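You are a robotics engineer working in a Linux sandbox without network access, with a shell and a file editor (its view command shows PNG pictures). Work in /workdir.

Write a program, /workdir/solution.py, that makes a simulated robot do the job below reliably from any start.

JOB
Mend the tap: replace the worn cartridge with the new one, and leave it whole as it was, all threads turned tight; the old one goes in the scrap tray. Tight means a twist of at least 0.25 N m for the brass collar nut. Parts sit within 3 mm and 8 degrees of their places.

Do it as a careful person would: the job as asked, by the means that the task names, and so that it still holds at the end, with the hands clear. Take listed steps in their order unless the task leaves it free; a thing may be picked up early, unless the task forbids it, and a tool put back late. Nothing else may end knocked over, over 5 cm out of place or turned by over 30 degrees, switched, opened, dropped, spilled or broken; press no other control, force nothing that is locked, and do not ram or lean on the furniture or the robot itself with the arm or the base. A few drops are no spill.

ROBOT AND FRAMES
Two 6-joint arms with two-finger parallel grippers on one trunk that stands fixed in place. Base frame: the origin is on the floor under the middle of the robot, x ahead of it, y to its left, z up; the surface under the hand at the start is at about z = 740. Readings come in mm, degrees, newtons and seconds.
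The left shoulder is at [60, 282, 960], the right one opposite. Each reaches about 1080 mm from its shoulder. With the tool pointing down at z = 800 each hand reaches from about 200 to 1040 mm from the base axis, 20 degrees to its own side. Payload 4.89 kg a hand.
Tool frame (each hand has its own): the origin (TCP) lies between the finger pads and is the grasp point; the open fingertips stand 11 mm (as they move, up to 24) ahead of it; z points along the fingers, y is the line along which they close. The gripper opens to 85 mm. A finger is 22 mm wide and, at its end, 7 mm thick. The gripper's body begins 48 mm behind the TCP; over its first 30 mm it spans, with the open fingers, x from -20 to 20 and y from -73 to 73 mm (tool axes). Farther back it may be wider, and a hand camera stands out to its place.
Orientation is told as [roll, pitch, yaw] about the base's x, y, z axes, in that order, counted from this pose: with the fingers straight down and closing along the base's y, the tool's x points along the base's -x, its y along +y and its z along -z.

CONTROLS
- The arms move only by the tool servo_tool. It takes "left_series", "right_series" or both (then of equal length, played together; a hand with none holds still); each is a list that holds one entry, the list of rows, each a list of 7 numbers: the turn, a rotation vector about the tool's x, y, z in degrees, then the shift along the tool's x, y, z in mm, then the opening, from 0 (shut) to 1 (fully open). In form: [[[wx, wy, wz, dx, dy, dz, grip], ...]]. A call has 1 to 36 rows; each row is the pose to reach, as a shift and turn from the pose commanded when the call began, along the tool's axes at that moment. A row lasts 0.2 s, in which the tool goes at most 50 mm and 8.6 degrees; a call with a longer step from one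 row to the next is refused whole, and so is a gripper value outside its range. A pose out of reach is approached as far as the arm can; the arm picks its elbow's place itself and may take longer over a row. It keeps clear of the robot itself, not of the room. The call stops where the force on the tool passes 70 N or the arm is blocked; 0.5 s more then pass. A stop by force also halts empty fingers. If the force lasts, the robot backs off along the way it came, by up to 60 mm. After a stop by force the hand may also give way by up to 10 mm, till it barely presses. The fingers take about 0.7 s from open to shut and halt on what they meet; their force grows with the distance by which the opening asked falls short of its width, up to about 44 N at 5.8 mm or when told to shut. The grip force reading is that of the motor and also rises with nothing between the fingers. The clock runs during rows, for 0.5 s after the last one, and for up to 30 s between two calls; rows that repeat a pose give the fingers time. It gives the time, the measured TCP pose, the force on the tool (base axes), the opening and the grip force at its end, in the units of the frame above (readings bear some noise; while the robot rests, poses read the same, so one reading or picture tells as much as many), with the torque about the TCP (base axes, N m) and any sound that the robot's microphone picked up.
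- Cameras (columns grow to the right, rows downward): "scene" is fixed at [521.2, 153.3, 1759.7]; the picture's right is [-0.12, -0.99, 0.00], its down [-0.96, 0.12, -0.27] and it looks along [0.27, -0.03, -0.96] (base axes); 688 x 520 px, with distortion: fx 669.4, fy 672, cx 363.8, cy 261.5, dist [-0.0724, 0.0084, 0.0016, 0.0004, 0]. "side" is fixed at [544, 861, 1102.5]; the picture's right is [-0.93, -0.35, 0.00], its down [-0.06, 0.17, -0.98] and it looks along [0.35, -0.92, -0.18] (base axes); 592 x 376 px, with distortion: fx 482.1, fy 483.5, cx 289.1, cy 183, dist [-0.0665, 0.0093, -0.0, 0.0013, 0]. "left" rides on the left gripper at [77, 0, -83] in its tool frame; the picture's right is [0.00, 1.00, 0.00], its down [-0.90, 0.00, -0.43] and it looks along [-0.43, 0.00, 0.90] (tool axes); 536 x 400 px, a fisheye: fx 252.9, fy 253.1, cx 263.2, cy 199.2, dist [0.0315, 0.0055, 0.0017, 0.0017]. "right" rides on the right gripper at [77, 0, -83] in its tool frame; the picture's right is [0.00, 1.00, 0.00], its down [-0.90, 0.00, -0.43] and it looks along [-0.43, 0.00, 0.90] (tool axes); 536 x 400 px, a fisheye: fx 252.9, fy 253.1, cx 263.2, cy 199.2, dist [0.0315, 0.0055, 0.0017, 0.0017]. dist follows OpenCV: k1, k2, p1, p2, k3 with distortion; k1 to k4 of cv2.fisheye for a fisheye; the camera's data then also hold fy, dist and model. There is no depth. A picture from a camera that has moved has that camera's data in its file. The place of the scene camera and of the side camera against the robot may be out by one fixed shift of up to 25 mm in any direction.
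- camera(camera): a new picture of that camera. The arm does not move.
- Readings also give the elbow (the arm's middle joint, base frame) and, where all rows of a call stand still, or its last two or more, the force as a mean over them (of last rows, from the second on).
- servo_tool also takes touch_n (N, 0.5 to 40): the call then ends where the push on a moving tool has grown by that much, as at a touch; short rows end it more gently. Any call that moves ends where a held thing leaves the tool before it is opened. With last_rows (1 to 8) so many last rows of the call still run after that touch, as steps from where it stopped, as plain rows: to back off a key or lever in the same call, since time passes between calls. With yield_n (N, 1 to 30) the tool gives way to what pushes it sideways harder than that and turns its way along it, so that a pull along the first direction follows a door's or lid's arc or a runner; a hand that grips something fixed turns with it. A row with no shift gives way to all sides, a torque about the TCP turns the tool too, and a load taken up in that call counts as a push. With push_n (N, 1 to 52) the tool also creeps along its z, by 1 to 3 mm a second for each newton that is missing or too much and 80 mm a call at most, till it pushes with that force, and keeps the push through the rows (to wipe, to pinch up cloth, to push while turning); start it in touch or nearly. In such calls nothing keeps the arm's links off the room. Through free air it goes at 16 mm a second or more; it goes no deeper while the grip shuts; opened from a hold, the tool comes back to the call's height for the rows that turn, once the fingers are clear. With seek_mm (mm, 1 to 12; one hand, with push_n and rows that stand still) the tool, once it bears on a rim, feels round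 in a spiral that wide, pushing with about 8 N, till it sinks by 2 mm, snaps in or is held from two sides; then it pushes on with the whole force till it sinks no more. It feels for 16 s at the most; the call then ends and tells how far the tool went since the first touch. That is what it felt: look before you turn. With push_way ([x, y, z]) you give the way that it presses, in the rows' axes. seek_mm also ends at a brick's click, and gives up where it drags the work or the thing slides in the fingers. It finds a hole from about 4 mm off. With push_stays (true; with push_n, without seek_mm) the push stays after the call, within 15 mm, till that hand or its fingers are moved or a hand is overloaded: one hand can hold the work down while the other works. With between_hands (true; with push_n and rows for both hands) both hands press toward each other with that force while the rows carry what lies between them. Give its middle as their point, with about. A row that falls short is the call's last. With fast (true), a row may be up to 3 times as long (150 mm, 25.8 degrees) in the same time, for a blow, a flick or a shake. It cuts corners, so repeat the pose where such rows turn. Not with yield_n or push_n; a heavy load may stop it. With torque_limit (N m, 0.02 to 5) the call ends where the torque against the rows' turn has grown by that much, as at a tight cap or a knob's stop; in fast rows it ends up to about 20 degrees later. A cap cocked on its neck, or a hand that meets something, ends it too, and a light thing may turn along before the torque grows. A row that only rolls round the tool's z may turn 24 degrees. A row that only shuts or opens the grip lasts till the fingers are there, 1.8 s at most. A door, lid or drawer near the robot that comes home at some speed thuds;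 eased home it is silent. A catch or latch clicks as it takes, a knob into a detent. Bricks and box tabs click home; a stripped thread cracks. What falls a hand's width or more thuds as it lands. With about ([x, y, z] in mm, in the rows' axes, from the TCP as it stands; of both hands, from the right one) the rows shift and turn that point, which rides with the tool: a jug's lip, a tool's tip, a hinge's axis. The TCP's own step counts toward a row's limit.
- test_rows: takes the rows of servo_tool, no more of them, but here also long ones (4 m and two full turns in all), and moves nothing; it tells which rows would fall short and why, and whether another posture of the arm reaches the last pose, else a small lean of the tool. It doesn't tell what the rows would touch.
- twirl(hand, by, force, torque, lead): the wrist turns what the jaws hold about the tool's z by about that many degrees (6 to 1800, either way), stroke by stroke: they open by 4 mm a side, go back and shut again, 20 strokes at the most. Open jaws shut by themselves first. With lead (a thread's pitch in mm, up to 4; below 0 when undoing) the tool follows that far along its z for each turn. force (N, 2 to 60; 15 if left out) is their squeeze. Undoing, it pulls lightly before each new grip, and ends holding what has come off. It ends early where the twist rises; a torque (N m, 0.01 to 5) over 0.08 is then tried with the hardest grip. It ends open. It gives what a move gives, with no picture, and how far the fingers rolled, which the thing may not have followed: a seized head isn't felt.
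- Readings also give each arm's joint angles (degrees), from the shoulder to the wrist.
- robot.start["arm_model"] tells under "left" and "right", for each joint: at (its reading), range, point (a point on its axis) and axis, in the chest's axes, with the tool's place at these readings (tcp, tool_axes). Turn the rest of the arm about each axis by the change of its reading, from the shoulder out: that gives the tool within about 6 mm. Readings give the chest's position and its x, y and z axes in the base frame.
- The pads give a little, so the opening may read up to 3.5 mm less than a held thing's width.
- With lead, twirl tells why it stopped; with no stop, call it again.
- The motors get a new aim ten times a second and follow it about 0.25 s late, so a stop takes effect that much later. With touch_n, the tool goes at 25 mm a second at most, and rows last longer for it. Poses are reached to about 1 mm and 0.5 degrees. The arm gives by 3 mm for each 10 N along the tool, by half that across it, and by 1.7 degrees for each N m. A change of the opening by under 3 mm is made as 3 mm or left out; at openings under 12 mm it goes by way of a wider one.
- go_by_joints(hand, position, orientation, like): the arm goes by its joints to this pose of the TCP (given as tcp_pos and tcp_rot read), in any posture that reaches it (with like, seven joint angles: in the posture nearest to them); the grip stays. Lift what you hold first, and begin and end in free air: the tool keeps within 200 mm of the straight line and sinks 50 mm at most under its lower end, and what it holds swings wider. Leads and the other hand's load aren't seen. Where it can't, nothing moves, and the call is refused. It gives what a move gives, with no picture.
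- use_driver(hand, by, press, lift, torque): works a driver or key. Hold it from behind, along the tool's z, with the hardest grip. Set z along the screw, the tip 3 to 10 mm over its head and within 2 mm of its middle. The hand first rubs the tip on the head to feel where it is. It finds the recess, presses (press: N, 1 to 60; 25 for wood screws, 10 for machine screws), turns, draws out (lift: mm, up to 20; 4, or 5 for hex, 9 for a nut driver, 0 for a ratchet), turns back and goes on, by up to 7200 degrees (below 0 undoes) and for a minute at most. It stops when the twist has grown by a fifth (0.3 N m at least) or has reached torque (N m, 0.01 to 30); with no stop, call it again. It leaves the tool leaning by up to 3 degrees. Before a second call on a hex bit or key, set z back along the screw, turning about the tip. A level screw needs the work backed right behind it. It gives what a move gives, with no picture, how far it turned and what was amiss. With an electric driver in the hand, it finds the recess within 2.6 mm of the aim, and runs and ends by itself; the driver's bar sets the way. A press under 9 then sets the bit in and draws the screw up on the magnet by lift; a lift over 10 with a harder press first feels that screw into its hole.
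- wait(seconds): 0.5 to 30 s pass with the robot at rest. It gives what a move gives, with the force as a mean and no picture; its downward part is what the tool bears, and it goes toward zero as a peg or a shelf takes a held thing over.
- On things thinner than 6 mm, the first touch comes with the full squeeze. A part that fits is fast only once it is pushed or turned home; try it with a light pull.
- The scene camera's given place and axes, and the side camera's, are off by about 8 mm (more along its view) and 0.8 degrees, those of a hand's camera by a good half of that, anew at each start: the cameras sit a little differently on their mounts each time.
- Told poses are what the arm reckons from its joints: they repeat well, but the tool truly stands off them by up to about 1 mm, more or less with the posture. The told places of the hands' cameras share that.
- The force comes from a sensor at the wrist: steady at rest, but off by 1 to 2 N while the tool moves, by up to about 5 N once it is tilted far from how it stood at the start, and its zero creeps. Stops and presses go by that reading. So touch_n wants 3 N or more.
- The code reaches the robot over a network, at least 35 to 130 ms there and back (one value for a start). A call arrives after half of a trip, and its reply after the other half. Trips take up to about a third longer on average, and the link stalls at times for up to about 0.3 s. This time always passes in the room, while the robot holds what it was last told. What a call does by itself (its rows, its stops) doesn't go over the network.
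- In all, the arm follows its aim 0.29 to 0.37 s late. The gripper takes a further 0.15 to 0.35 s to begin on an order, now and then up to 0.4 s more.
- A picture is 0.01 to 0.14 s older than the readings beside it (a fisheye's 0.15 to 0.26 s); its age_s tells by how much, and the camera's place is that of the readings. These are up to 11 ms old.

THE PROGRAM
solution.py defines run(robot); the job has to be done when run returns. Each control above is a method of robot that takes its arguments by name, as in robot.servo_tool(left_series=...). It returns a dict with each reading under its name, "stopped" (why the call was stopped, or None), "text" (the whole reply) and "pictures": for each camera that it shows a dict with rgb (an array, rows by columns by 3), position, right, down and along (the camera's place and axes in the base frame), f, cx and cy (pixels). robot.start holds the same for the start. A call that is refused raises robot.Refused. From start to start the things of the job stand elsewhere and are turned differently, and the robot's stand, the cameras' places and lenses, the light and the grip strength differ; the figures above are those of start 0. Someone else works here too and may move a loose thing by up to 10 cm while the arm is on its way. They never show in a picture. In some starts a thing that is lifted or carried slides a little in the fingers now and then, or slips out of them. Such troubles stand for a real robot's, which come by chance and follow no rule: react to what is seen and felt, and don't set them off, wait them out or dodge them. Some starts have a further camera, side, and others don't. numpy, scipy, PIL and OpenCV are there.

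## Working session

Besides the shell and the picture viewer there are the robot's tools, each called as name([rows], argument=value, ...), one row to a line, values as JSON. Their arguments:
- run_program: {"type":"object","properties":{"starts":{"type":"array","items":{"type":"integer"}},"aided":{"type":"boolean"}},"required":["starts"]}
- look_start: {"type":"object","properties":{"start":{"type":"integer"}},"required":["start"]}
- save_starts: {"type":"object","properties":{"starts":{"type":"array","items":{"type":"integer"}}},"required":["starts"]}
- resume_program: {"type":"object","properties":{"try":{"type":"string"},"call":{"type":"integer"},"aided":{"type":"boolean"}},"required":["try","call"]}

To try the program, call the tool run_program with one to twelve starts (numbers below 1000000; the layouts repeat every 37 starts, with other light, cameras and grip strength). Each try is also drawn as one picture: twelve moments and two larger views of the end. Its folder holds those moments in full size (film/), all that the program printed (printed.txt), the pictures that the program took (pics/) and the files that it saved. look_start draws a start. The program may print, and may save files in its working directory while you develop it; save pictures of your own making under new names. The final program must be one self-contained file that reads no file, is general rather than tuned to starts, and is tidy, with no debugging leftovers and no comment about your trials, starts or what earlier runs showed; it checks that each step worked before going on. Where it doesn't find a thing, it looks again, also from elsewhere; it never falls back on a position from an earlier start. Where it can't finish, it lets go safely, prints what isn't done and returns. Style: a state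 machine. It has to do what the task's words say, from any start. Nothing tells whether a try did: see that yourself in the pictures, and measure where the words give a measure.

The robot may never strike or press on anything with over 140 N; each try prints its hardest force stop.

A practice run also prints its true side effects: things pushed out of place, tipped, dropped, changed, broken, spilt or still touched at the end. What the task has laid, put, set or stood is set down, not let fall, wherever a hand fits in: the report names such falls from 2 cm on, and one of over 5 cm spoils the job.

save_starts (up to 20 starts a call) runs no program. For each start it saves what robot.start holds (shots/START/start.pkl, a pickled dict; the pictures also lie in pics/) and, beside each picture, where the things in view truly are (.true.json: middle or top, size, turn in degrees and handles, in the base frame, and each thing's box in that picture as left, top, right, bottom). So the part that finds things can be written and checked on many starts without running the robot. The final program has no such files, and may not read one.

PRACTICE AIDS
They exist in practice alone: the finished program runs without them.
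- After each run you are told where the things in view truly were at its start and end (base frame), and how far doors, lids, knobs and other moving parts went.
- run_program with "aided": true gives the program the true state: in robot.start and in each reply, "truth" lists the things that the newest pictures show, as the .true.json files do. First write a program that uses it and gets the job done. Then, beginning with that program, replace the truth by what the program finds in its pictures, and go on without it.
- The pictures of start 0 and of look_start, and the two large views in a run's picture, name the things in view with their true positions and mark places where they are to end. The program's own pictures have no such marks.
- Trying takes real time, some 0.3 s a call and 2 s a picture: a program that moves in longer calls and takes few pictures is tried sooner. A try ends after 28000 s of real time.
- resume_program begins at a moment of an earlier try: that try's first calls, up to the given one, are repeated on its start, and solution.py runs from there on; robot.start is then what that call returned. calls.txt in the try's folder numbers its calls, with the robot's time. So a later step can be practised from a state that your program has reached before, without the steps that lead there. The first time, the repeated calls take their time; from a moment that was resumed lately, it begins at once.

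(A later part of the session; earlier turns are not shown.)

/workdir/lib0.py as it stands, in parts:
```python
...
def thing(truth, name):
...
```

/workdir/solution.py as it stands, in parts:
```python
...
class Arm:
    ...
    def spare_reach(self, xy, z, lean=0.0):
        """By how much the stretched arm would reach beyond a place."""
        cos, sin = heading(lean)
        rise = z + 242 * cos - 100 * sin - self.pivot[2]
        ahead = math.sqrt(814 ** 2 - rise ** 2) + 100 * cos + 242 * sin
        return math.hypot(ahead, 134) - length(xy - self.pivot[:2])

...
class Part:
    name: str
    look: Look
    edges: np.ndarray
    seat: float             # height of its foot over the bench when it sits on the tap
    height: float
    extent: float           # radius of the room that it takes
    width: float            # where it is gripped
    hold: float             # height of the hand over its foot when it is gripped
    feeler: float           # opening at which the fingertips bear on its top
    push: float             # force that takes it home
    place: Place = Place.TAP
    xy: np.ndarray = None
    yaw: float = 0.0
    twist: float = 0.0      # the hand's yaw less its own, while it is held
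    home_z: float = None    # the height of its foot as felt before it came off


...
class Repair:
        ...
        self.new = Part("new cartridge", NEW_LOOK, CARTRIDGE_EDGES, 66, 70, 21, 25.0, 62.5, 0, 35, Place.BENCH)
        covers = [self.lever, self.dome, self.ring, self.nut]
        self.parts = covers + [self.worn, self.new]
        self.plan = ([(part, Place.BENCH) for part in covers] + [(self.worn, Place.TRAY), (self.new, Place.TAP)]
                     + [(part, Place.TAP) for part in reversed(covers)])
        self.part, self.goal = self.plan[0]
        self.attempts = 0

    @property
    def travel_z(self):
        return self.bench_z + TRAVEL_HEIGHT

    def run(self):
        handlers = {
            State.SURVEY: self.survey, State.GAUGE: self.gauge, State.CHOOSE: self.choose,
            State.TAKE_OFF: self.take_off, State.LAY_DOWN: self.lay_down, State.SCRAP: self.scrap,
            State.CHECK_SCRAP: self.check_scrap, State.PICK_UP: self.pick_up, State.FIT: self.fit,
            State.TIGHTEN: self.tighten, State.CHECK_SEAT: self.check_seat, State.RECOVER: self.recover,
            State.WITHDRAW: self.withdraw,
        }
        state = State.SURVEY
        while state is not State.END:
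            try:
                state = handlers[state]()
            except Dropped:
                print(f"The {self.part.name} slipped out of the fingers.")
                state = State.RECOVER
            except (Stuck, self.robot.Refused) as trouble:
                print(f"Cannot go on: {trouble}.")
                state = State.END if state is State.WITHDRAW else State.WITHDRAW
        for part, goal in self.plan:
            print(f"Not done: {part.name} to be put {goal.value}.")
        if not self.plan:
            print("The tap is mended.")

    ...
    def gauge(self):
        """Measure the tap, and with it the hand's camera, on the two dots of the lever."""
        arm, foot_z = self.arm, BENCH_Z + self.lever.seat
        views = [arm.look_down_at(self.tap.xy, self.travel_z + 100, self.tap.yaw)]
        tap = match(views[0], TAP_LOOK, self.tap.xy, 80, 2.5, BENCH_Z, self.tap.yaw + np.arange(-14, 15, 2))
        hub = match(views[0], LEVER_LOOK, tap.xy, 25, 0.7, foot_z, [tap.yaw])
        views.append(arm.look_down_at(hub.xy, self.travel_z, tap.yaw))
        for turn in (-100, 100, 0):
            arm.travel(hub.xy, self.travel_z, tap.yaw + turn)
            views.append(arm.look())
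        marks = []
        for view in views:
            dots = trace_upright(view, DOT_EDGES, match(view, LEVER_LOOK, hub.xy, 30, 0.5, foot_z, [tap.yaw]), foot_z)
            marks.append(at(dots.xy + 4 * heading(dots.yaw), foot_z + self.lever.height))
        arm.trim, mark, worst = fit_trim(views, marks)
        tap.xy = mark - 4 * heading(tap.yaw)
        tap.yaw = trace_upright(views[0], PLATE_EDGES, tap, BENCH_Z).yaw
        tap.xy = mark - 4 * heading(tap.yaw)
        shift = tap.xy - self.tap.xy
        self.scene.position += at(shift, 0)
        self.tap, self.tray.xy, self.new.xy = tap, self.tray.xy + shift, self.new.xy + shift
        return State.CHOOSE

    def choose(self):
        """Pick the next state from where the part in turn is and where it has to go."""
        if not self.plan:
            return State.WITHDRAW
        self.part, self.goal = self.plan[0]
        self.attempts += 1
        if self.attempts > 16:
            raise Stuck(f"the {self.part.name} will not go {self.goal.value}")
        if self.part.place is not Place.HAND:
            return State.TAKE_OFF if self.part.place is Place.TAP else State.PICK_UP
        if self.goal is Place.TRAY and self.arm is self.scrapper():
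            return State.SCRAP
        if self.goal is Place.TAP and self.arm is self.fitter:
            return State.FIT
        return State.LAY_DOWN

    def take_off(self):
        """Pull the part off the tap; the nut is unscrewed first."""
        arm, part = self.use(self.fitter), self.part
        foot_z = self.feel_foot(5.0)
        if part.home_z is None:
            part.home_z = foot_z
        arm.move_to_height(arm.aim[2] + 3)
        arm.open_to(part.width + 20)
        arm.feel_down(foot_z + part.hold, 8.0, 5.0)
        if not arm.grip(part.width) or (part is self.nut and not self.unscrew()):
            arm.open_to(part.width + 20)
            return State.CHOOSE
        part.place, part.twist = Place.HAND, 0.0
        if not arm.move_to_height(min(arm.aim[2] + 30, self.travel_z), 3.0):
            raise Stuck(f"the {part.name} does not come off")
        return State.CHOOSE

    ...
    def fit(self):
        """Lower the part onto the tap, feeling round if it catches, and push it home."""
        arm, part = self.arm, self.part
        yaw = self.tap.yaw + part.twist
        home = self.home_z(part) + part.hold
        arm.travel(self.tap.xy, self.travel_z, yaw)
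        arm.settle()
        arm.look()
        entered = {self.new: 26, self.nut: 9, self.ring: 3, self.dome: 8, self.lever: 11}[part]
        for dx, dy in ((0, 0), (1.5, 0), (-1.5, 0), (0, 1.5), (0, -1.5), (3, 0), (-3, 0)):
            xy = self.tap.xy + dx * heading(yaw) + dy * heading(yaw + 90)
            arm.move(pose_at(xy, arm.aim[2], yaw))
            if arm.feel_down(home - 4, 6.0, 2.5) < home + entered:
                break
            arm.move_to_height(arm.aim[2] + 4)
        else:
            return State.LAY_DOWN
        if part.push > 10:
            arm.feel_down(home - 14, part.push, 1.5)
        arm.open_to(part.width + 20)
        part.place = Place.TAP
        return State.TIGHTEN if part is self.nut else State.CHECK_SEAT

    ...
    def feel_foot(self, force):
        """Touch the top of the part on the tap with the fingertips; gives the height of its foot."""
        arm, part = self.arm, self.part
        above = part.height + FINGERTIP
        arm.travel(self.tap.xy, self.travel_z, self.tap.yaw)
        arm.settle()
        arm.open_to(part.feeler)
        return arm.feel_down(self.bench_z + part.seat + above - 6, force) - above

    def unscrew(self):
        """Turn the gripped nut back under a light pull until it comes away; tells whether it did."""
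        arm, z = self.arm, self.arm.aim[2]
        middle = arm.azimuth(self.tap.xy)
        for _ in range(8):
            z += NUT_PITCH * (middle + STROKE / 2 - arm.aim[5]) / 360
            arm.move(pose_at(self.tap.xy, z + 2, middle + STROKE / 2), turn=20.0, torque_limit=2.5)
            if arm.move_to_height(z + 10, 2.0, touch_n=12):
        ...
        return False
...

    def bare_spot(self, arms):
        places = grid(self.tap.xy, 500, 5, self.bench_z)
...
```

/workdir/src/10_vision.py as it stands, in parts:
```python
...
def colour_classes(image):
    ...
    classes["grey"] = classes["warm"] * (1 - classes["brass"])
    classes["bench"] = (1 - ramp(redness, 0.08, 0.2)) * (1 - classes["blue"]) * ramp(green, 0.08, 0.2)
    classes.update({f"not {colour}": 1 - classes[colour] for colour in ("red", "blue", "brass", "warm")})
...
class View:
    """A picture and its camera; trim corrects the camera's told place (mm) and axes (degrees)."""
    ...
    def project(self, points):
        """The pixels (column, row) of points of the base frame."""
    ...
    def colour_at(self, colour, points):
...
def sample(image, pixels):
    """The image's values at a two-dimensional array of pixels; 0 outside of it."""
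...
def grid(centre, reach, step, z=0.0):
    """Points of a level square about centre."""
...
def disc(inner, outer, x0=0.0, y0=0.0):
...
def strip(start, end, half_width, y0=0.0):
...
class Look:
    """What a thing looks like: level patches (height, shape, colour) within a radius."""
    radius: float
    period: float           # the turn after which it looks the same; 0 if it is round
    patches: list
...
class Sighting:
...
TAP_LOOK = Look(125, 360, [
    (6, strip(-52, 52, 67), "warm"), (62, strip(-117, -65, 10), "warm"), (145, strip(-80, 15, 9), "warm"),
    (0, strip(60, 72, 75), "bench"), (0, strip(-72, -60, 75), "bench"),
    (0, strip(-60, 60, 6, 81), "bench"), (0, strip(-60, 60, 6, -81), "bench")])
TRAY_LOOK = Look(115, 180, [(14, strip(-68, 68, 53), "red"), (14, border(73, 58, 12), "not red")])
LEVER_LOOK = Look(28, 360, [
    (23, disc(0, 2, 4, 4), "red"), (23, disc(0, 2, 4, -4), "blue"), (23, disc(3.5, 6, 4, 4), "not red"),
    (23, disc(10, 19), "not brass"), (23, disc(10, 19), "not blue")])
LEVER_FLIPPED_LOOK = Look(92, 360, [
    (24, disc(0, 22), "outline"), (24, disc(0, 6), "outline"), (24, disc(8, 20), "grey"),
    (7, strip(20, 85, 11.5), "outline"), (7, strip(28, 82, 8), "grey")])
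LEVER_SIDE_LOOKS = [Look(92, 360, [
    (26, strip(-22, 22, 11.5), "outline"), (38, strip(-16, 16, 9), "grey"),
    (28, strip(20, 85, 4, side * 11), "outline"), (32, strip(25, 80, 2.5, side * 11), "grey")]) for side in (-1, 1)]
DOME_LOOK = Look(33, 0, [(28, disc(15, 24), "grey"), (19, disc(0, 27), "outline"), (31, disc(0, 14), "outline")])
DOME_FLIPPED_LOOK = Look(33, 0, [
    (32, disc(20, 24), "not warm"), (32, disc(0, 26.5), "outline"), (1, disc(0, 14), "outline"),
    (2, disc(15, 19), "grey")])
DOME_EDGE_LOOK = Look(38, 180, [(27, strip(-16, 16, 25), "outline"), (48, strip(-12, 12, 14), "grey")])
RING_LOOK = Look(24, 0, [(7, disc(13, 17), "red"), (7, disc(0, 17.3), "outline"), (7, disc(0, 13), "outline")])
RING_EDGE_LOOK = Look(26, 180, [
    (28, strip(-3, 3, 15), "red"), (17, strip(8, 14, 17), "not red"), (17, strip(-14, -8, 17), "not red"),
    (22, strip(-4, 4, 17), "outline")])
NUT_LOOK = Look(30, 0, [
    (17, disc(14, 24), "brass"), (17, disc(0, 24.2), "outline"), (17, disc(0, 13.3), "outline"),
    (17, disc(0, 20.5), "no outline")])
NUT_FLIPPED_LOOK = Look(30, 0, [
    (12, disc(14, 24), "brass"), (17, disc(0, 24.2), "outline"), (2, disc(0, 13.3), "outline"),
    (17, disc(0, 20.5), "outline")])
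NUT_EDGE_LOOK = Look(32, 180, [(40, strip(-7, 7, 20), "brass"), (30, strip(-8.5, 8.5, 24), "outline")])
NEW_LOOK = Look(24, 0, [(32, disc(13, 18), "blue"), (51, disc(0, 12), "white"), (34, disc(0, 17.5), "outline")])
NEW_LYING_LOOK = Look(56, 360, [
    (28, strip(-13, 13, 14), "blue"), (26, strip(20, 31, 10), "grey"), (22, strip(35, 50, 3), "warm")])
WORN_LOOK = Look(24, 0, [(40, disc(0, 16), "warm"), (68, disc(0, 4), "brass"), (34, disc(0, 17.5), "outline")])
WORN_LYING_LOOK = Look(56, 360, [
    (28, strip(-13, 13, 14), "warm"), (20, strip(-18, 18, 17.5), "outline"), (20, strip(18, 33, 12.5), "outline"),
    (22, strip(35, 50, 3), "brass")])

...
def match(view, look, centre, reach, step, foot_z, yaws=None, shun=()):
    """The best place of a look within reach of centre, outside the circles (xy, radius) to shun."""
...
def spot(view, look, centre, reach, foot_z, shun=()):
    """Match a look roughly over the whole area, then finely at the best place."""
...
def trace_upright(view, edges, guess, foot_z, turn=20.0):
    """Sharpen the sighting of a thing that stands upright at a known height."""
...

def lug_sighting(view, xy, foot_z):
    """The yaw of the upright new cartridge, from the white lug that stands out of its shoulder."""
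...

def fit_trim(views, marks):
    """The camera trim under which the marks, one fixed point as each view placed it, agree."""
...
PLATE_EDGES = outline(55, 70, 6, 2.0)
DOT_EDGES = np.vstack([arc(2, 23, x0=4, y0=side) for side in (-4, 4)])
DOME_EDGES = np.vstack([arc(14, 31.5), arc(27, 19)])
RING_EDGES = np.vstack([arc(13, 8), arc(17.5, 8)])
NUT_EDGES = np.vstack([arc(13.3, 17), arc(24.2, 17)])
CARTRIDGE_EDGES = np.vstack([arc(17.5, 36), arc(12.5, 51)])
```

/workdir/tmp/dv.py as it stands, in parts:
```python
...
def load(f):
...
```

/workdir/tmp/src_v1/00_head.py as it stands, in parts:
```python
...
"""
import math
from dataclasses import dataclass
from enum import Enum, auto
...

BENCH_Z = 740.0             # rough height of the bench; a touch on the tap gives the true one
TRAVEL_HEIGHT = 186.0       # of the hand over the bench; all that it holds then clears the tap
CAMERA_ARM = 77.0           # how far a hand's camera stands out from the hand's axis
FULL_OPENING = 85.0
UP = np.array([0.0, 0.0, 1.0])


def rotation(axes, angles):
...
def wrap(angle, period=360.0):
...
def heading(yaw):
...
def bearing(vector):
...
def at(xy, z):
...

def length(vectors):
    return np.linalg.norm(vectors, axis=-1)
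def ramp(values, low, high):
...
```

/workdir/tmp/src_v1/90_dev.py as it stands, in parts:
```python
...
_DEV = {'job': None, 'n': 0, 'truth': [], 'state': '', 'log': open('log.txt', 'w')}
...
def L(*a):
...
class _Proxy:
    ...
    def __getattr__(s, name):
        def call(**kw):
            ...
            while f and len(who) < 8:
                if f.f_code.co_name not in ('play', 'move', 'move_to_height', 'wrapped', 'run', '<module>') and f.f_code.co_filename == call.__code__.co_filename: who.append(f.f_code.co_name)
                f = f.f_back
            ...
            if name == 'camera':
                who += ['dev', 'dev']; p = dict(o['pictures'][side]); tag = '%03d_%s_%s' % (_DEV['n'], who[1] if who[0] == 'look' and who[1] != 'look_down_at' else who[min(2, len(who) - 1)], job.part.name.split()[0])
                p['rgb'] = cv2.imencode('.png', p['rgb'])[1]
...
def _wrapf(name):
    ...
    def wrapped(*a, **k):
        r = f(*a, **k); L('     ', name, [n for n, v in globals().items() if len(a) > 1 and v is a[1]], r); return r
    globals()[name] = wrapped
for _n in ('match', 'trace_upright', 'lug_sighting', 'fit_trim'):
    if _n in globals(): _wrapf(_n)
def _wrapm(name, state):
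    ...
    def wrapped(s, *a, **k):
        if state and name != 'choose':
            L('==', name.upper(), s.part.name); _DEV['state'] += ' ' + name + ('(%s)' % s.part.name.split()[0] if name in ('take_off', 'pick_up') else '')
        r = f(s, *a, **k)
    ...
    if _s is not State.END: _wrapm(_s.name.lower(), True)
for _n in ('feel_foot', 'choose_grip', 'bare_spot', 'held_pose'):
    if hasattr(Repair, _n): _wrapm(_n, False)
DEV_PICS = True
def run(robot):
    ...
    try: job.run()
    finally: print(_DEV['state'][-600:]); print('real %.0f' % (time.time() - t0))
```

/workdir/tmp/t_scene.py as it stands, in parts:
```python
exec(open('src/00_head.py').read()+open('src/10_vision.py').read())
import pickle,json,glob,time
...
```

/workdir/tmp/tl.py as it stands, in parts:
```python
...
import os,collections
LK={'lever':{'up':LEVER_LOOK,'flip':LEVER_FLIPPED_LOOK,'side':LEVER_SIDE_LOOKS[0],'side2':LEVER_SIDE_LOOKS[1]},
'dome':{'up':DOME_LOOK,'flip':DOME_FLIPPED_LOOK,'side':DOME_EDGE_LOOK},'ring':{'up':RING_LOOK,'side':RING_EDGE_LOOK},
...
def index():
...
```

```bash
cd /workdir && python3 - <<'E'
s=open('src/00_head.py').read()
s=s.replace('''BENCH_Z = 740.0             # rough height of the bench; a touch on the tap gives the true one
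TRAVEL_HEIGHT = 186.0       # of the hand over the bench; all that it holds then clears the tap
CAMERA_ARM = 77.0           # how far a hand's camera stands out from the hand's axis
''','''BENCH_Z = 740.0
TRAVEL_Z = BENCH_Z + 186    # a hand at this height clears the tap with all that it holds
CAMERA_ARM = 77.0           # how far a hand's camera stands out from the hand's axis
FINGERTIP = 23.6            # how far the nearly shut fingertips stand ahead of the hand's pose
PINCH = 15.6                # how far the point of the pads that grips stands ahead of it
''')
s=s.replace('''def length(vectors):''','''def turned(xy, yaw):
    return np.asarray(xy) @ rotation("z", yaw)[:2, :2].T


def length(vectors):''')
open('src/00_head.py','w').write(s)

s=open('src/10_vision.py').read()
s=s.replace('''    classes["bench"] =''','''    classes["brown"] = classes["warm"] * ramp(redness - blueness, 0.25, 0.5)
    classes["bench"] =''')
s=s.replace('''LEVER_FLIPPED_LOOK = Look(92, 360, [
    (24, disc(0, 22), "outline"), (24, disc(0, 6), "outline"), (24, disc(8, 20), "grey"),
    (7, strip(20, 85, 11.5), "outline"), (7, strip(28, 82, 8), "grey")])''','''LEVER_FLIPPED_LOOK = Look(66, 360, [
    (24, disc(0, 22, -38), "outline"), (24, disc(0, 6, -38), "outline"), (24, disc(8, 20, -38), "grey"),
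    (7, strip(-18, 47, 11.5), "outline"), (7, strip(-10, 44, 8), "grey")])''')
s=s.replace('''    (28, strip(20, 85, 4, side * 11), "outline"), (32, strip(25, 80, 2.5, side * 11), "grey")]) for side in (-1, 1)]''','''    (28, strip(20, 85, 4, -side * 11), "outline"), (32, strip(25, 80, 2.5, -side * 11), "grey"),
    (9, strip(30, 70, 4, side * 4), "not warm"), (9, strip(-20, 70, 4, -side * 24), "not warm"),
    (9, strip(-20, 20, 4, side * 20), "not warm")]) for side in (-1, 1)}''').replace('LEVER_SIDE_LOOKS = [Look','LEVER_SIDE_LOOKS = {side: Look')
s=s.replace('''DOME_EDGE_LOOK = Look(38, 180, [(27, strip(-16, 16, 25), "outline"), (48, strip(-12, 12, 14), "grey")])''','''DOME_EDGE_LOOK = Look(42, 180, [
    (27, strip(-16, 16, 25), "outline"), (48, strip(-12, 12, 14), "grey"),
    (9, strip(22, 28, 20), "not warm"), (9, strip(-28, -22, 20), "not warm"),
    (9, strip(-12, 12, 3, 36), "not warm"), (9, strip(-12, 12, 3, -36), "not warm")])''')
s=s.replace('''    (22, strip(-4, 4, 17), "outline")])''','''    (9, disc(0, 3, 0, 23), "not red"), (9, disc(0, 3, 0, -23), "not red"), (22, strip(-4, 4, 17), "outline")])''').replace('RING_EDGE_LOOK = Look(26','RING_EDGE_LOOK = Look(28')
s=s.replace('''NEW_LOOK = Look(24, 0, [(32, disc(13, 18), "blue"), (51, disc(0, 12), "white"), (34, disc(0, 17.5), "outline")])''','''NEW_LOOK = Look(34, 0, [
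    (32, disc(13, 18), "blue"), (51, disc(0, 12), "white"), (68, disc(0, 4), "warm"), (25, disc(26, 32), "not blue")])''')
s=s.replace('''WORN_LOOK = Look(24, 0, [(40, disc(0, 16), "warm"), (68, disc(0, 4), "brass"), (34, disc(0, 17.5), "outline")])''','''WORN_LOOK = Look(24, 0, [(40, disc(0, 16), "brown"), (68, disc(0, 4), "brass"), (34, disc(0, 17.5), "outline")])''')
s=s.replace('''    (28, strip(-13, 13, 14), "warm"), (20, strip(-18''','''    (28, strip(-13, 13, 14), "brown"), (20, strip(-18''').replace('''    (22, strip(35, 50, 3), "brass")])''','''    (22, strip(20, 50, 3), "warm")])''')
a=s.index('def lug_sighting'); b=s.index('def fit_trim')
s=s[:a]+'''def lug_sighting(view, xy):
    """The yaw of the upright new cartridge, from its light lug; the score is 1 if nothing else is like it."""
    yaws = np.arange(360)
    rim = np.array([[at(xy - radius * heading(yaw), BENCH_Z + 36) for radius in (17.5, 18.5, 19.5)] for yaw in yaws])
    lightness = np.log(sample(view.image, view.project(rim))[..., 0].mean(axis=1) + 25)

    def sector(start, end):
        return np.mean([np.roll(lightness, -shift) for shift in range(start, end + 1)], axis=0)

    peaks = (sector(-5, 5) + sector(-9, 9)) / 2 - np.maximum(sector(-26, -14), sector(14, 26))
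    yaw = float(peaks.argmax())
    rival = peaks[abs(wrap(yaws - yaw)) > 25].max()
    return Sighting(xy, wrap(yaw), 1 - max(rival, 0.03) / max(peaks.max(), 0.03))


'''+s[b:]
open('src/10_vision.py','w').write(s)
E
cat > src/20_arm.py <<'E'


# ---------------------------------------------------------------------------- moving

class Dropped(Exception):
    """The hand has lost what it held."""


class Blocked(Exception):
    """A move was stopped on its way."""


class Stuck(Exception):
    """The job cannot go on."""


def pose_at(xy, z, yaw=0.0, lean=0.0):
    """A pose with the fingers down; a lean above 0 lowers the camera's side."""
    return np.array([xy[0], xy[1], z, 0.0, -lean, yaw])


def tool_axes(pose):
    return rotation("xyz", pose[3:]) @ np.diag([-1.0, 1.0, -1.0])


def at_height(pose, z):
    return np.r_[pose[:2], z, pose[3:]]


def drawn_back(pose, distance):
    return np.r_[pose[:3] - distance * tool_axes(pose)[:, 2], pose[3:]]


def pinching(xy, height, yaw, lean):
    """The pose in which the pads grip a point at that height over the bench."""
    return drawn_back(pose_at(xy, BENCH_Z + height, yaw, lean), PINCH)


def steps(start, goal, step, turn=8.0):
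    way = goal - start
    count = max(1, math.ceil(length(way[:3]) / step), math.ceil(length(way[3:]) / turn))
    return list(np.linspace(start, goal, count + 1)[1:])


def hand_points(opening):
    """Points on the fingers, body and camera of a hand, in its tool frame."""
    gap = opening / 2
    levels = [(22, 11, gap, gap + 7), (5, 11, gap, gap + 10), (-15, 14, gap, gap + 18),
              (-35, 18, gap, min(gap + 38, 73)), (-48, 20, 0, 70), (-72, 20, 0, 70), (-85, 38, 0, 45),
              (-130, 40, 0, 40)]
    points = [(x, side * y, z) for z, half, inner, outer in levels
              for x in (-half, 0, half) for y in np.linspace(inner, outer, 4) for side in (-1, 1)]
    return np.array(points + [(x, y, -68) for x in (55, 77, 99) for y in (-22, 0, 22)])


class Arm:
    """One arm.  Poses are [x, y, z, roll, pitch, yaw]; aim is the one last commanded."""

    SPAN = 814.0            # from the shoulder to the first joint of the wrist, all but stretched
    OFFSET = 134.0          # of the wrist from the plane of the forearm
    WRIST = 100.0           # from that joint to the hand's axis
    HAND = 242.0            # from there to the hand's pose

    def __init__(self, robot, side):
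        self.robot, self.side = robot, side
        self.pivot = np.add(robot.start["chest position"], robot.start["arm_model"][side]["point"][0])
        self.trim = np.zeros(6)
        self.opening = FULL_OPENING
        self.held_width = None
        self.sounds = []
        self.read(robot.start)
        self.aim = self.pose

    def read(self, reply):
        self.joints = reply[f"{self.side}_joint angles"]
        self.width = reply[f"{self.side}_width"]
        self.stopped = reply.get("stopped") or ""
        if reply.get("heard"):
            self.sounds.append(reply["heard"])
        self.pose = np.r_[reply[f"{self.side}_tcp_pos"], reply[f"{self.side}_tcp_rot"]]
        wound = self.joints[6] - self.joints[0]
        self.pose[5] = wound + wrap(self.pose[5] - wound)

    def azimuth(self, xy):
        return bearing(xy - self.pivot[:2])

    def wrist(self, pose):
        """The middles of the wrist's last two joints and of its first."""
        fingers = tool_axes(pose)[:, 2]
        last = pose[:3] - self.HAND * fingers
        offset = math.copysign(self.OFFSET, self.pivot[1]) / max(length(last[:2] - self.pivot[:2]), self.OFFSET)
        outward = heading(self.azimuth(last[:2]) + math.degrees(math.asin(offset)))
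        cos, sin = heading(bearing([-fingers[2], fingers[:2] @ outward]))
        second = last - self.WRIST * at(cos * outward, sin)
        return np.array([last, second, second + at(turned(outward, 90), 0) * math.copysign(self.OFFSET, offset)])

    def spare_reach(self, pose):
        """By how much the stretched arm would reach beyond a pose."""
        span = self.wrist(pose)[2] - self.pivot
        return math.sqrt(self.SPAN ** 2 - span[2] ** 2) - length(span[:2])

    def nearest(self, pose):
        return pose + np.r_[min(0.0, self.spare_reach(pose)) * heading(self.azimuth(pose[:2])), np.zeros(4)]

    def play(self, poses, **guard):
        axes = tool_axes(self.aim)
        rows = [np.r_[Rotation.from_matrix(axes.T @ tool_axes(pose)).as_rotvec(degrees=True),
                      (pose[:3] - self.aim[:3]) @ axes, self.opening / FULL_OPENING].tolist() for pose in poses]
        self.read(self.robot.servo_tool(**{f"{self.side}_series": [rows]}, **guard))
        way = poses[-1] - self.aim
        if "row's line" in self.stopped and way.any():
            self.aim = self.aim + way * ((self.pose - self.aim) @ way) / (way @ way)
        elif self.stopped or "push_n" in guard:
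            self.aim = self.pose
        else:
            self.aim = poses[-1]
        self.check_hold()

    def check_hold(self):
        if self.held_width and (self.width < self.held_width - 5 or "left the tool" in self.stopped):
            self.held_width, self.aim = None, self.pose
            raise Dropped

    def follow(self, poses, **guard):
        """Go through the poses; tells whether nothing stopped the hand."""
        while poses:
            count = sum(length(pose[3:] - self.aim[3:]) < 170 for pose in poses[:36])
            self.play(poses[:count], **guard)
            if self.stopped:
                return False
            poses = poses[count:]
        return True

    def go(self, poses, **guard):
        if not self.follow(poses, **guard):
            raise Blocked

    def move(self, goal, step=40.0, turn=8.0, **guard):
        return self.follow(steps(self.aim, goal, step, turn), **guard)

    def rise(self, by, step=40.0, **guard):
        return self.move(at_height(self.aim, self.aim[2] + by), step, **guard)

    def feel_down(self, z, force=5.0, step=2.0):
        """Sink to z or until the hand bears on something with that force; gives the height reached."""
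        self.move(at_height(self.aim, z), step, touch_n=force)
        return self.pose[2]

    def press(self, force):
        self.play([self.aim] * 14, push_n=force)

    def travel(self, goal):
        """Rise to the height of a pose, then go to it, or as near to it as the arm reaches."""
        if self.aim[2] < goal[2] - 1:
            self.go(steps(self.aim, self.nearest(at_height(self.aim, goal[2])), 40.0))
        self.go([self.nearest(pose) for pose in steps(self.aim, self.nearest(goal), 40.0)])

    def settle(self):
        """Command the aim outright, which rids it of the errors that relative moves gather."""
        self.read(self.robot.go_by_joints(hand=self.side, position=self.aim[:3].tolist(),
                                          orientation=wrap(self.aim[3:]).tolist(), like=list(self.joints)))
        self.check_hold()

    def park(self):
        self.travel(pose_at(self.pivot[:2] + [320, math.copysign(60, self.pivot[1])], self.pivot[2] + 120))

    def open_to(self, opening):
        self.opening, self.held_width = opening, None
        self.play([self.aim])

    def grip(self, width, tolerance=3.0):
        """Shut the fingers; tells whether they hold something of that width."""
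        self.open_to(0.0)
        if abs(self.width - width) < tolerance:
            self.held_width = min(width, self.width)
        return self.held_width is not None

    def twirl(self, **settings):
        self.held_width = None
        self.read(self.robot.twirl(hand=self.side, **settings))
        self.aim = self.pose
        self.opening = min(self.width, FULL_OPENING)

    def look(self):
        self.play([self.aim])
        return View(self.robot.camera(camera=self.side)["pictures"][self.side], self.trim)

    def look_down_at(self, xy, yaw=None, z=TRAVEL_Z):
        yaw = self.azimuth(xy) if yaw is None else yaw
        self.travel(pose_at(xy + CAMERA_ARM * heading(yaw), z, yaw))
        return self.look()
E
cat > src/25_parts.py <<'E'


# ---------------------------------------------------------------------------- the parts

class Place(Enum):
    TAP = "on the tap"
    BENCH = "on the bench"
    TRAY = "in the scrap tray"
    HAND = "in the hand"


ANY_WAY = tuple(range(-180, 180, 10))
ACROSS = (0, 180)


@dataclass(eq=False)
class Lie:
    """A way in which a part rests on the bench.  On its side, it has its top towards +x."""
    look: Look
    height: float
    width: float            # where it is gripped
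    hold: float             # height of the upright hand that grips it
    twists: tuple = ANY_WAY  # yaws of the hand, less its own, at which it can be gripped
    turns: tuple = ()       # quarter turns that stand it up: x, height before and height after of the point gripped
    topple: int = 0         # the way along y in which it has to be pushed over instead


@dataclass(eq=False)
class Part:
    name: str
    lies: list              # the upright one first
    edges: np.ndarray
    seat: float             # height of its foot over the bench when it sits on the tap
    extent: float           # radius of the room that it takes
    feeler: float           # opening at which the fingertips bear on its top
    entry: float            # if it catches higher than this over its seat, it has missed
    push_fit: bool = False
    snaps: bool = False
    place: Place = Place.TAP
    home_z: float = None    # the height of its foot as felt before it came off
    xy: np.ndarray = None
    yaw: float = 0.0
    twist: float = 0.0      # the yaw, less its own, and the lean of the hand that holds it
    lean: float = 0.0
    true: bool = False      # whether it is held well enough known to be fitted

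    def __post_init__(self):
        self.upright = self.lie = self.lies[0]

    def grip_pose(self, xy, yaw):
        """The pose of the hand that holds it, were it resting on the bench there."""
        height = self.lie.hold - PINCH + 9 * abs(heading(self.lean)[1])
        return pinching(xy, height, yaw + self.twist, self.lean)


def tap_parts():
    """Lever, dome cover, stop ring, collar nut, worn cartridge and new cartridge."""
    lever = [Lie(LEVER_LOOK, 23, 44, 25, (0, -20, 20, 160, 180, 200)),
             Lie(LEVER_FLIPPED_LOOK, 25, 24.5, 24.5, ACROSS, ((0, 15, 60), (9, 60, 19)))]
    lever += [Lie(look, 44, 23, 34, ACROSS, topple=side) for side, look in LEVER_SIDE_LOOKS.items()]
    dome = [Lie(DOME_LOOK, 31, 54, 24),
            Lie(DOME_FLIPPED_LOOK, 32, 54, 30, turns=((0, 20, 27), (4, 27, 16))),
            Lie(DOME_EDGE_LOOK, 54, 54, 38, ACROSS, ((0, 27, 16),))]
    ring = [Lie(RING_LOOK, 8, 33.6, 24.5),
            Lie(RING_EDGE_LOOK, 34, 33.6, 30, ACROSS, ((11, 17, 15),))]
    nut = [Lie(NUT_LOOK, 17, 48.4, 24),
           Lie(NUT_FLIPPED_LOOK, 17, 48.4, 24, turns=((0, 15, 24), (13, 24, 15))),
           Lie(NUT_EDGE_LOOK, 48, 48.4, 36, ACROSS, ((6, 24, 15),))]
    worn = [Lie(WORN_LOOK, 70, 25, 62.5), Lie(WORN_LYING_LOOK, 38, 36, 28, ACROSS)]
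    new = [Lie(NEW_LOOK, 70, 25, 62.5), Lie(NEW_LYING_LOOK, 38, 36, 28, ACROSS, ((-2, 17.5, 16),))]
    return [
        Part("lever", lever, DOT_EDGES, seat=121, extent=85, feeler=20, entry=10.5, push_fit=True, snaps=True),
        Part("dome cover", dome, DOME_EDGES, seat=88, extent=27, feeler=30, entry=12, push_fit=True, snaps=True),
        Part("stop ring", ring, RING_EDGES, seat=105, extent=17, feeler=28, entry=8),
        Part("collar nut", nut, NUT_EDGES, seat=88, extent=24, feeler=34, entry=13),
        Part("worn cartridge", worn, CARTRIDGE_EDGES, seat=66, extent=30, feeler=0, entry=30, push_fit=True),
        Part("new cartridge", new, CARTRIDGE_EDGES, seat=66, extent=30, feeler=0, entry=30, push_fit=True,
             place=Place.BENCH),
    ]


@dataclass
class Obstacle:
    """All within a radius of a level line, between two heights over the bench."""
    start: np.ndarray
    end: np.ndarray
    radius: float
    top: float
    bottom: float = -math.inf

    def beside(self, xy):
        way = self.end - self.start
        share = np.clip((xy - self.start) @ way / max(way @ way, 1e-9), 0, 1)
        return length(xy - self.start - share[..., None] * way) - self.radius

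    def distance(self, points):
        heights = points[:, 2] - BENCH_Z
        return np.max([self.beside(points[:, :2]), heights - self.top, self.bottom - heights], axis=0).min()
E
cat > src/30_job.py <<'E'


# ---------------------------------------------------------------------------- the job

class State(Enum):
    SURVEY = auto()
    GAUGE = auto()
    CHOOSE = auto()
    TAKE_OFF = auto()
    LAY_DOWN = auto()
    SCRAP = auto()
    CHECK_SCRAP = auto()
    FIND = auto()
    STAND_UP = auto()
    PICK_UP = auto()
    FIT = auto()
    TIGHTEN = auto()
    CHECK_SEAT = auto()
    RECOVER = auto()
    LET_GO = auto()
    WITHDRAW = auto()
    END = auto()


NUT_PITCH = 1.5
NUT_THREAD = 5.0            # how far the nut sinks from resting on its thread to tight
NUT_TORQUE = 0.6            # N m
STROKE = 300.0              # turn of the wrist with one grip on the nut
PUSH = 48.0                 # force that takes a push fit home
LEANS = (-52.0, 38.0)       # of the hand, before and after it gives a part a quarter turn
PATIENCE = 40               # choices that one step of the plan may take


class Repair:
    def __init__(self, robot):
        self.robot = robot
        self.arms = [Arm(robot, side) for side in ("left", "right")]
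        self.arm = self.fitter = self.arms[0]
        self.parts = tap_parts()
        self.lever, self.dome, self.ring, self.nut, self.worn, self.new = self.parts
        covers = [self.lever, self.dome, self.ring, self.nut]
        self.plan = ([(part, Place.BENCH) for part in covers] + [(self.worn, Place.TRAY), (self.new, Place.TAP)]
                     + [(part, Place.TAP) for part in reversed(covers)])
        self.part, self.goal = self.plan[0]
        self.choices = 0
        self.false_taps = []
        self.taken_spots = []
        self.turning_spot = None

    def run(self):
        handlers = {
            State.SURVEY: self.survey, State.GAUGE: self.gauge, State.CHOOSE: self.choose,
            State.TAKE_OFF: self.take_off, State.LAY_DOWN: self.lay_down, State.SCRAP: self.scrap,
            State.CHECK_SCRAP: self.check_scrap, State.FIND: self.find, State.STAND_UP: self.stand_up,
            State.PICK_UP: self.pick_up, State.FIT: self.fit, State.TIGHTEN: self.tighten,
            State.CHECK_SEAT: self.check_seat, State.RECOVER: self.recover, State.LET_GO: self.let_go,
            State.WITHDRAW: self.withdraw,
        }
        ways_out = {State.LET_GO: State.WITHDRAW, State.WITHDRAW: State.END}
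        state = State.SURVEY
        while state is not State.END:
            try:
                state = handlers[state]()
            except Dropped:
                print(f"The {self.part.name} slipped out of the fingers.")
                state = ways_out.get(state, State.RECOVER)
            except Blocked:
                print(f"The {self.arm.side} arm met something on its way.")
                state = ways_out.get(state, State.WITHDRAW if state in (State.SURVEY, State.GAUGE) else State.CHOOSE)
            except (Stuck, self.robot.Refused) as trouble:
                print(f"Cannot go on: {trouble}.")
                state = ways_out.get(state, State.LET_GO)
        for part, goal in self.plan:
            print(f"Not done: {part.name} to be put {goal.value}.")
        if not self.plan:
            print("The tap is mended.")

    # ------------------------------------------------------------------------ states

    def survey(self):
        """Find the tap, the tray and the new cartridge roughly."""
        self.scene = self.look_over_bench()
        middle = np.array([700.0, 0.0])
        self.tap = match(self.scene, TAP_LOOK, middle, 650, 5, BENCH_Z, np.arange(-60, 61, 5), self.false_taps)
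        self.tray = match(self.scene, TRAY_LOOK, middle, 650, 6, BENCH_Z)
        self.new.xy = match(self.scene, NEW_LOOK, self.tap.xy, 450, 2.5, BENCH_Z).xy
        self.arm = self.fitter = max(self.arms, key=lambda arm: arm.spare_reach(pose_at(self.tap.xy, TRAVEL_Z)))
        return State.GAUGE

    def gauge(self):
        """Measure the tap, and with it the hand's camera, on the two dots of the lever."""
        arm, foot_z = self.arm, BENCH_Z + self.lever.seat
        views = [arm.look_down_at(self.tap.xy, self.tap.yaw, TRAVEL_Z + 100)]
        tap = match(views[0], TAP_LOOK, self.tap.xy, 80, 2.5, BENCH_Z, self.tap.yaw + np.arange(-14, 15, 2))
        hub = match(views[0], LEVER_LOOK, tap.xy, 25, 0.7, foot_z, [tap.yaw])
        views.append(arm.look_down_at(hub.xy, tap.yaw))
        for turn in (-100, 100, 0):
            arm.travel(pose_at(hub.xy, TRAVEL_Z, tap.yaw + turn))
            views.append(arm.look())
        hubs = [match(view, LEVER_LOOK, hub.xy, 30, 0.5, foot_z, [tap.yaw]) for view in views]
        dots = [trace_upright(view, DOT_EDGES, seen, foot_z) for view, seen in zip(views, hubs)]
        marks = [at(seen.xy + 4 * heading(seen.yaw), foot_z + self.lever.upright.height) for seen in dots]
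        trim, mark, worst = fit_trim(views, marks)
        if min(seen.score for seen in hubs[1:]) < 0.5 or worst > 2.0:
            self.false_taps.append((self.tap.xy, 20 * len(self.false_taps)))
            if len(self.false_taps) > 5:
                raise Stuck("the tap is not to be found")
            return State.SURVEY
        arm.trim, tap.xy = trim, mark - 4 * heading(tap.yaw)
        tap.yaw = trace_upright(views[0], PLATE_EDGES, tap, BENCH_Z).yaw
        tap.xy = mark - 4 * heading(tap.yaw)
        shift = tap.xy - self.tap.xy
        self.scene.position += at(shift, 0)
        self.tap, self.tray.xy, self.new.xy = tap, self.tray.xy + shift, self.new.xy + shift
        return State.CHOOSE

    def choose(self):
        """Pick the next state from where the part in turn is and where it has to go."""
        if not self.plan:
            return State.WITHDRAW
        self.part, self.goal = part, goal = self.plan[0]
        self.choices += 1
        if self.choices > PATIENCE:
            raise Stuck(f"the {part.name} will not go {goal.value}")
        if part.place is not Place.HAND:
            return State.TAKE_OFF if part.place is Place.TAP else State.FIND
        if goal is Place.TRAY and self.arm is self.scrapper() and not part.lean:
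            return State.SCRAP
        if goal is Place.TAP and self.arm is self.fitter and part.true:
            return State.FIT
        return State.LAY_DOWN

    def take_off(self):
        """Pull the part off the tap; the nut is unscrewed first."""
        arm, part = self.use(self.fitter), self.part
        foot_z = self.feel_foot()
        if part.home_z is None:
            if abs(foot_z - BENCH_Z - part.seat) > 5:
                raise Stuck(f"the {part.name} is not felt on the tap")
            part.home_z = foot_z
        elif foot_z < part.home_z - 2:
            return State.RECOVER
        self.straddle(foot_z)
        if not (arm.grip(part.upright.width, 5.0) and (part is not self.nut or self.unscrew())
                and arm.rise(min(30, TRAVEL_Z - arm.aim[2]), 2.5)):
            arm.open_to(part.upright.width + 20)
            return State.CHOOSE
        part.place, part.lie, part.twist, part.lean, part.true = Place.HAND, part.upright, 0.0, 0.0, False
        self.new.home_z = self.worn.home_z
        return State.CHOOSE

    def lay_down(self):
        """Set the part on a bare spot in reach of the arm that needs it next, or where it can be stood up."""
        arm, part = self.arm, self.part
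        if self.goal is Place.TAP and part.lie is not part.upright:
            xy = self.turning_spot = self.bare_spot([arm], 150, 330)
            yaw = arm.azimuth(xy) + math.copysign(90, -arm.pivot[1])
        else:
            xy, yaw = self.bare_spot([arm, self.user()], 75, 185), self.tap.yaw
        pose = self.unwound(part.grip_pose(xy, yaw))
        self.carry(pose)
        if not self.set_down(pose):
            self.taken_spots.append((xy, 30))
            return State.CHOOSE
        part.xy, part.yaw = xy, yaw
        return self.step_done() if self.goal is Place.BENCH else State.CHOOSE

    def scrap(self):
        """Set the worn cartridge in the tray, with a last look that the tray is still there."""
        self.find_tray()
        if self.arm is not self.scrapper():
            return State.CHOOSE
        pose = self.tray_pose(self.arm)
        self.carry(pose)
        if self.in_tray(self.arm.look(), "bench") > 0.15 and self.choices < 5 or not self.set_down(pose):
            return State.CHOOSE
        self.part.xy = self.tray.xy
        return State.CHECK_SCRAP

    def check_scrap(self):
        if self.in_tray(self.find_tray(), "warm") < 0.04:
            return State.CHOOSE
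        self.part.place = Place.TRAY
        return self.step_done()

    def find(self):
        """Look for the loose part, from straight above where the arm reaches, and see how it lies."""
        part = self.part
        best = None
        for xy in self.likely_places():
            best = max(filter(None, [best, self.look_for_part(xy)]), key=lambda found: found[0].score)
            if best[0].score > 0.62:
                break
        seen, part.lie, view = best
        if seen.score < 0.5:
            raise Stuck(f"the {part.name} is not to be found")
        part.xy, part.yaw, part.true = seen.xy, seen.yaw if part.lie.look.period else part.yaw, False
        arm = self.use(self.picker(part.xy))
        if not arm.trim.any():
            self.trim_camera()
            return State.CHOOSE
        if part.lie is part.upright:
            self.measure(view, seen)
        elif self.turning_spot is not None and length(part.xy - self.turning_spot) < 50:
            if not part.lie.look.period or abs(wrap(part.yaw - arm.azimuth(part.xy) - 90, 180)) < 25:
                return State.STAND_UP
        if self.goal is Place.BENCH and length(part.xy - self.tray.xy) > 110:
            return self.step_done()
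        return State.PICK_UP

    def stand_up(self):
        """Turn a fallen part back onto its foot, a quarter at a time, keeping it between the fingers."""
        arm, part, lie = self.arm, self.part, self.part.lie
        if lie.topple:
            way = lie.topple * heading(part.yaw + 90)
            arm.opening = 0.0
            self.approach(self.unwound(pinching(part.xy - 30 * way, lie.height, part.yaw, 0)), 0)
            arm.move(arm.aim + np.r_[55 * way, np.zeros(4)], 5.0, touch_n=15)
            return State.CHOOSE
        arm.opening = lie.width + 20
        for number, (x, before, after) in enumerate(lie.turns):
            xy = part.xy + x * heading(part.yaw)
            start = self.unwound(pinching(xy, before, part.yaw, LEANS[0]))
            swing = np.linspace(*LEANS, 19)
            if number == 0:
                self.approach(start, 30)
            else:
                arm.go([pinching(xy, before, start[5], lean) for lean in swing[::-1]])
            arm.move(start, 4.0, touch_n=6)
            if not arm.grip(lie.width):
                break
            arm.rise(12, 6.0)
            heights = np.linspace(before, after, len(swing)) + 12
            arm.go([pinching(xy, height, start[5], lean) for height, lean in zip(heights, swing)])
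            arm.feel_down(arm.aim[2] - 18, 4.0, 1.5)
            arm.open_to(lie.width + 4)
        arm.open_to(lie.width + 20)
        arm.move(drawn_back(arm.aim, 70), 15.0)
        return State.CHOOSE

    def pick_up(self):
        """Take the part from the bench, with a last look that it is still there."""
        arm, part, lie = self.arm, self.part, self.part.lie
        pose = self.plan_grip()
        opening = arm.opening
        self.approach(pose, lie.height + FINGERTIP + 10 - lie.hold)
        if self.choices % 3:
            seen = match(arm.look(), lie.look, part.xy, 40, 1, BENCH_Z, [part.yaw])
            if seen.score < 0.2 or length(seen.xy - part.xy) > 8:
                return State.CHOOSE
        arm.move(pose, 4.0, touch_n=5)
        short = length(arm.pose[:3] - pose[:3])
        if short > 9 or not arm.grip(lie.width, 4.0):
            arm.open_to(opening)
            arm.move(drawn_back(pose, 70), 15.0)
            return State.CHOOSE
        part.place = Place.HAND
        part.true = part.true and not part.lean and short < 2.5
        self.lift_out()
        return State.CHOOSE

    def fit(self):
        """Lower the part onto the tap, feeling round if it catches, and push it home."""
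        arm, part = self.arm, self.part
        home = self.unwound(pose_at(self.tap.xy, part.home_z + part.upright.hold, self.tap.yaw + part.twist))
        self.carry(home)
        arm.settle()
        shifts = [(0, 0, turn) for turn in ((0, 4, -4) if part is self.lever else (0,))]
        for dx, dy, turn in shifts + [(1.5, 0, 0), (-1.5, 0, 0), (0, 1.5, 0), (0, -1.5, 0), (3, 0, 0), (-3, 0, 0)]:
            arm.move(pose_at(self.tap.xy + turned((dx, dy), home[5]), arm.aim[2], home[5] + turn))
            if arm.feel_down(home[2] - 10, 6.0, 2.5) < home[2] + part.entry:
                break
            arm.rise(4)
        else:
            part.true = False
            return State.CHOOSE
        if part.push_fit:
            arm.press(PUSH)
        arm.open_to(part.upright.width + 20)
        part.place = Place.TAP
        return State.TIGHTEN if part is self.nut else State.CHECK_SEAT

    def tighten(self):
        """Run the nut down, if it rests square on its thread, until it takes the torque."""
        arm, part = self.arm, self.part
        foot_z = self.feel_foot()
        if not -2 < foot_z - part.home_z < NUT_THREAD + 2:
            return State.CHOOSE
        self.straddle(foot_z)
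        for _ in range(4):
            arm.twirl(by=1800, force=30, lead=NUT_PITCH, torque=NUT_TORQUE)
            if "torque asked for" in arm.stopped:
                return State.CHECK_SEAT
        return State.CHOOSE

    def check_seat(self):
        """The part has to sit as deep as it did at first; press on it until it has snapped in."""
        arm, part = self.arm, self.part
        excess = self.feel_foot() - part.home_z
        for _ in range(2):
            loose = part.snaps and "snap" not in "".join(arm.sounds[-1:])
            if part.push_fit and -2 < excess < part.entry and (excess > 0.7 or loose):
                arm.press(52.0)
                excess = self.feel_foot() - part.home_z
        return self.step_done() if abs(excess) < 1.5 else State.CHOOSE

    def recover(self):
        """Work out whether a part that slipped still hangs in the fingers, is back on the tap or has fallen."""
        arm, part = self.arm, self.part
        if part.place is Place.HAND and arm.grip(30.0, 27.0):
            part.true = False
            return State.LAY_DOWN
        part.place, part.xy = Place.BENCH, arm.pose[:2]
        arm.open_to(part.upright.width + 20)
        if arm is self.fitter and length(part.xy - self.tap.xy) < 250 and self.feel_foot() > part.home_z - 2:
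            part.place = Place.TAP
            if self.goal is Place.TAP:
                return State.TIGHTEN if part is self.nut else State.CHECK_SEAT
        elif self.goal is Place.TRAY:
            return State.CHECK_SCRAP
        return State.CHOOSE

    def let_go(self):
        if self.arm.held_width:
            self.lay_down()
        return State.WITHDRAW

    def withdraw(self):
        self.arm.open_to(max(self.arm.opening, self.part.lie.width + 10))
        self.arm.park()
        return State.END

    # ------------------------------------------------------------------------ choosing

    def step_done(self):
        self.plan.pop(0)
        self.choices, self.turning_spot = 0, None
        self.arm.sounds.clear()
        return State.CHOOSE

    def use(self, arm):
        if arm is not self.arm:
            self.arm.park()
            self.arm = arm
        return arm

    def user(self):
        """The arm that is to take the part in turn to its goal."""
        return self.scrapper() if self.goal is Place.TRAY else self.fitter

    def picker(self, xy):
        """The arm that takes the part from a place on the bench: the one that needs it, if it reaches."""
        over = pose_at(xy, BENCH_Z + self.part.upright.height + FINGERTIP + 10)
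        if self.user().spare_reach(over) > 0:
            return self.user()
        return max(self.arms, key=lambda arm: arm.spare_reach(over))

    def scrapper(self):
        """The arm that puts the worn cartridge in the tray: the fitter, unless it had to lean far."""
        return min(self.arms, key=lambda arm: (max(-self.tray_pose(arm)[4], 14), arm is not self.fitter))

    def tray_pose(self, arm):
        """The pose, leaning no more than the reach asks for, that sets the worn cartridge in the tray."""
        yaw, lie = arm.azimuth(self.tray.xy), self.worn.lie
        far = arm.spare_reach(pose_at(self.tray.xy, BENCH_Z + lie.hold + 45)) < 0
        xy = self.tray.xy - 15 * (far or lie is not self.worn.upright) * heading(yaw)
        for lean in range(0, 31, 2):
            cos, sin = heading(lean)
            pose = drawn_back(pose_at(xy, BENCH_Z + 4 + 17.5 * sin, yaw, lean), lie.hold)
            if arm.spare_reach(at_height(pose, pose[2] + 35)) > 0:
                break
        return pose

    def unwound(self, pose):
        """The same pose with the yaw at which the wrist is least wound."""
        ahead = self.arm.azimuth(pose[:2])
        return np.r_[pose[:5], ahead + wrap(pose[5] - ahead)]

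    def obstacles(self):
        """The tap, the tray's rim and the other parts on the bench."""
        tap = self.tap.xy
        found = [Obstacle(tap, tap, 29, 120), Obstacle(tap, tap, 8, 138),
                 Obstacle(tap, tap - 108 * heading(self.tap.yaw), 15, 66, 30)]
        corners = self.tray.xy + turned([(70, 55), (-70, 55), (-70, -55), (70, -55)], self.tray.yaw)
        found += [Obstacle(corners[k - 1], corners[k], 3, 24) for k in range(4)]
        for part in self.parts:
            if part.place is Place.BENCH and part is not self.part:
                start, end = part.lie.look.span()
                radius = min(part.upright.width / 2 + 5, (end - start) / 2)
                ends = [part.xy + x * heading(part.yaw) for x in (start + radius, end - radius)]
                found.append(Obstacle(*ends, radius, part.lie.height + 5))
        return found

    def bare_spot(self, arms, room_wanted, from_tap):
        """A spot of bare bench with that much room round it, about that far from the tap, that the arms reach."""
        places = grid(self.tap.xy, 600, 5, BENCH_Z)
        xy = places[..., :2]
        bare = cv2.medianBlur((self.scene.colour_at("bench", places) > 0.5).astype(np.uint8), 3)
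        room = 5 * cv2.distanceTransform(bare, cv2.DIST_L2, 5)
        taken = [(self.tap.xy, from_tap - room_wanted), (self.tray.xy, 130)] + self.taken_spots
        taken += [(part.xy, part.extent + 25) for part in self.parts if part.place is Place.BENCH]
        for centre, radius in taken:
            room = np.minimum(room, length(xy - centre) - radius)
        cost = length(xy - self.tap.xy) + 20 * np.maximum(room_wanted - room, 0) + 80 * np.maximum(50 - room, 0)
        for arm in arms:
            away = length(xy - arm.pivot[:2])
            cost += 5 * np.maximum(abs(away - 620) - 190, 0) + 100 * np.maximum(away - 940 + room_wanted, 0)
        return xy[np.unravel_index(cost.argmin(), cost.shape)]

    def plan_grip(self):
        """Choose twist, lean and opening of the hand: clear of all else, in reach, and as plain as may be."""
        arm, part, obstacles = self.arm, self.part, self.obstacles()

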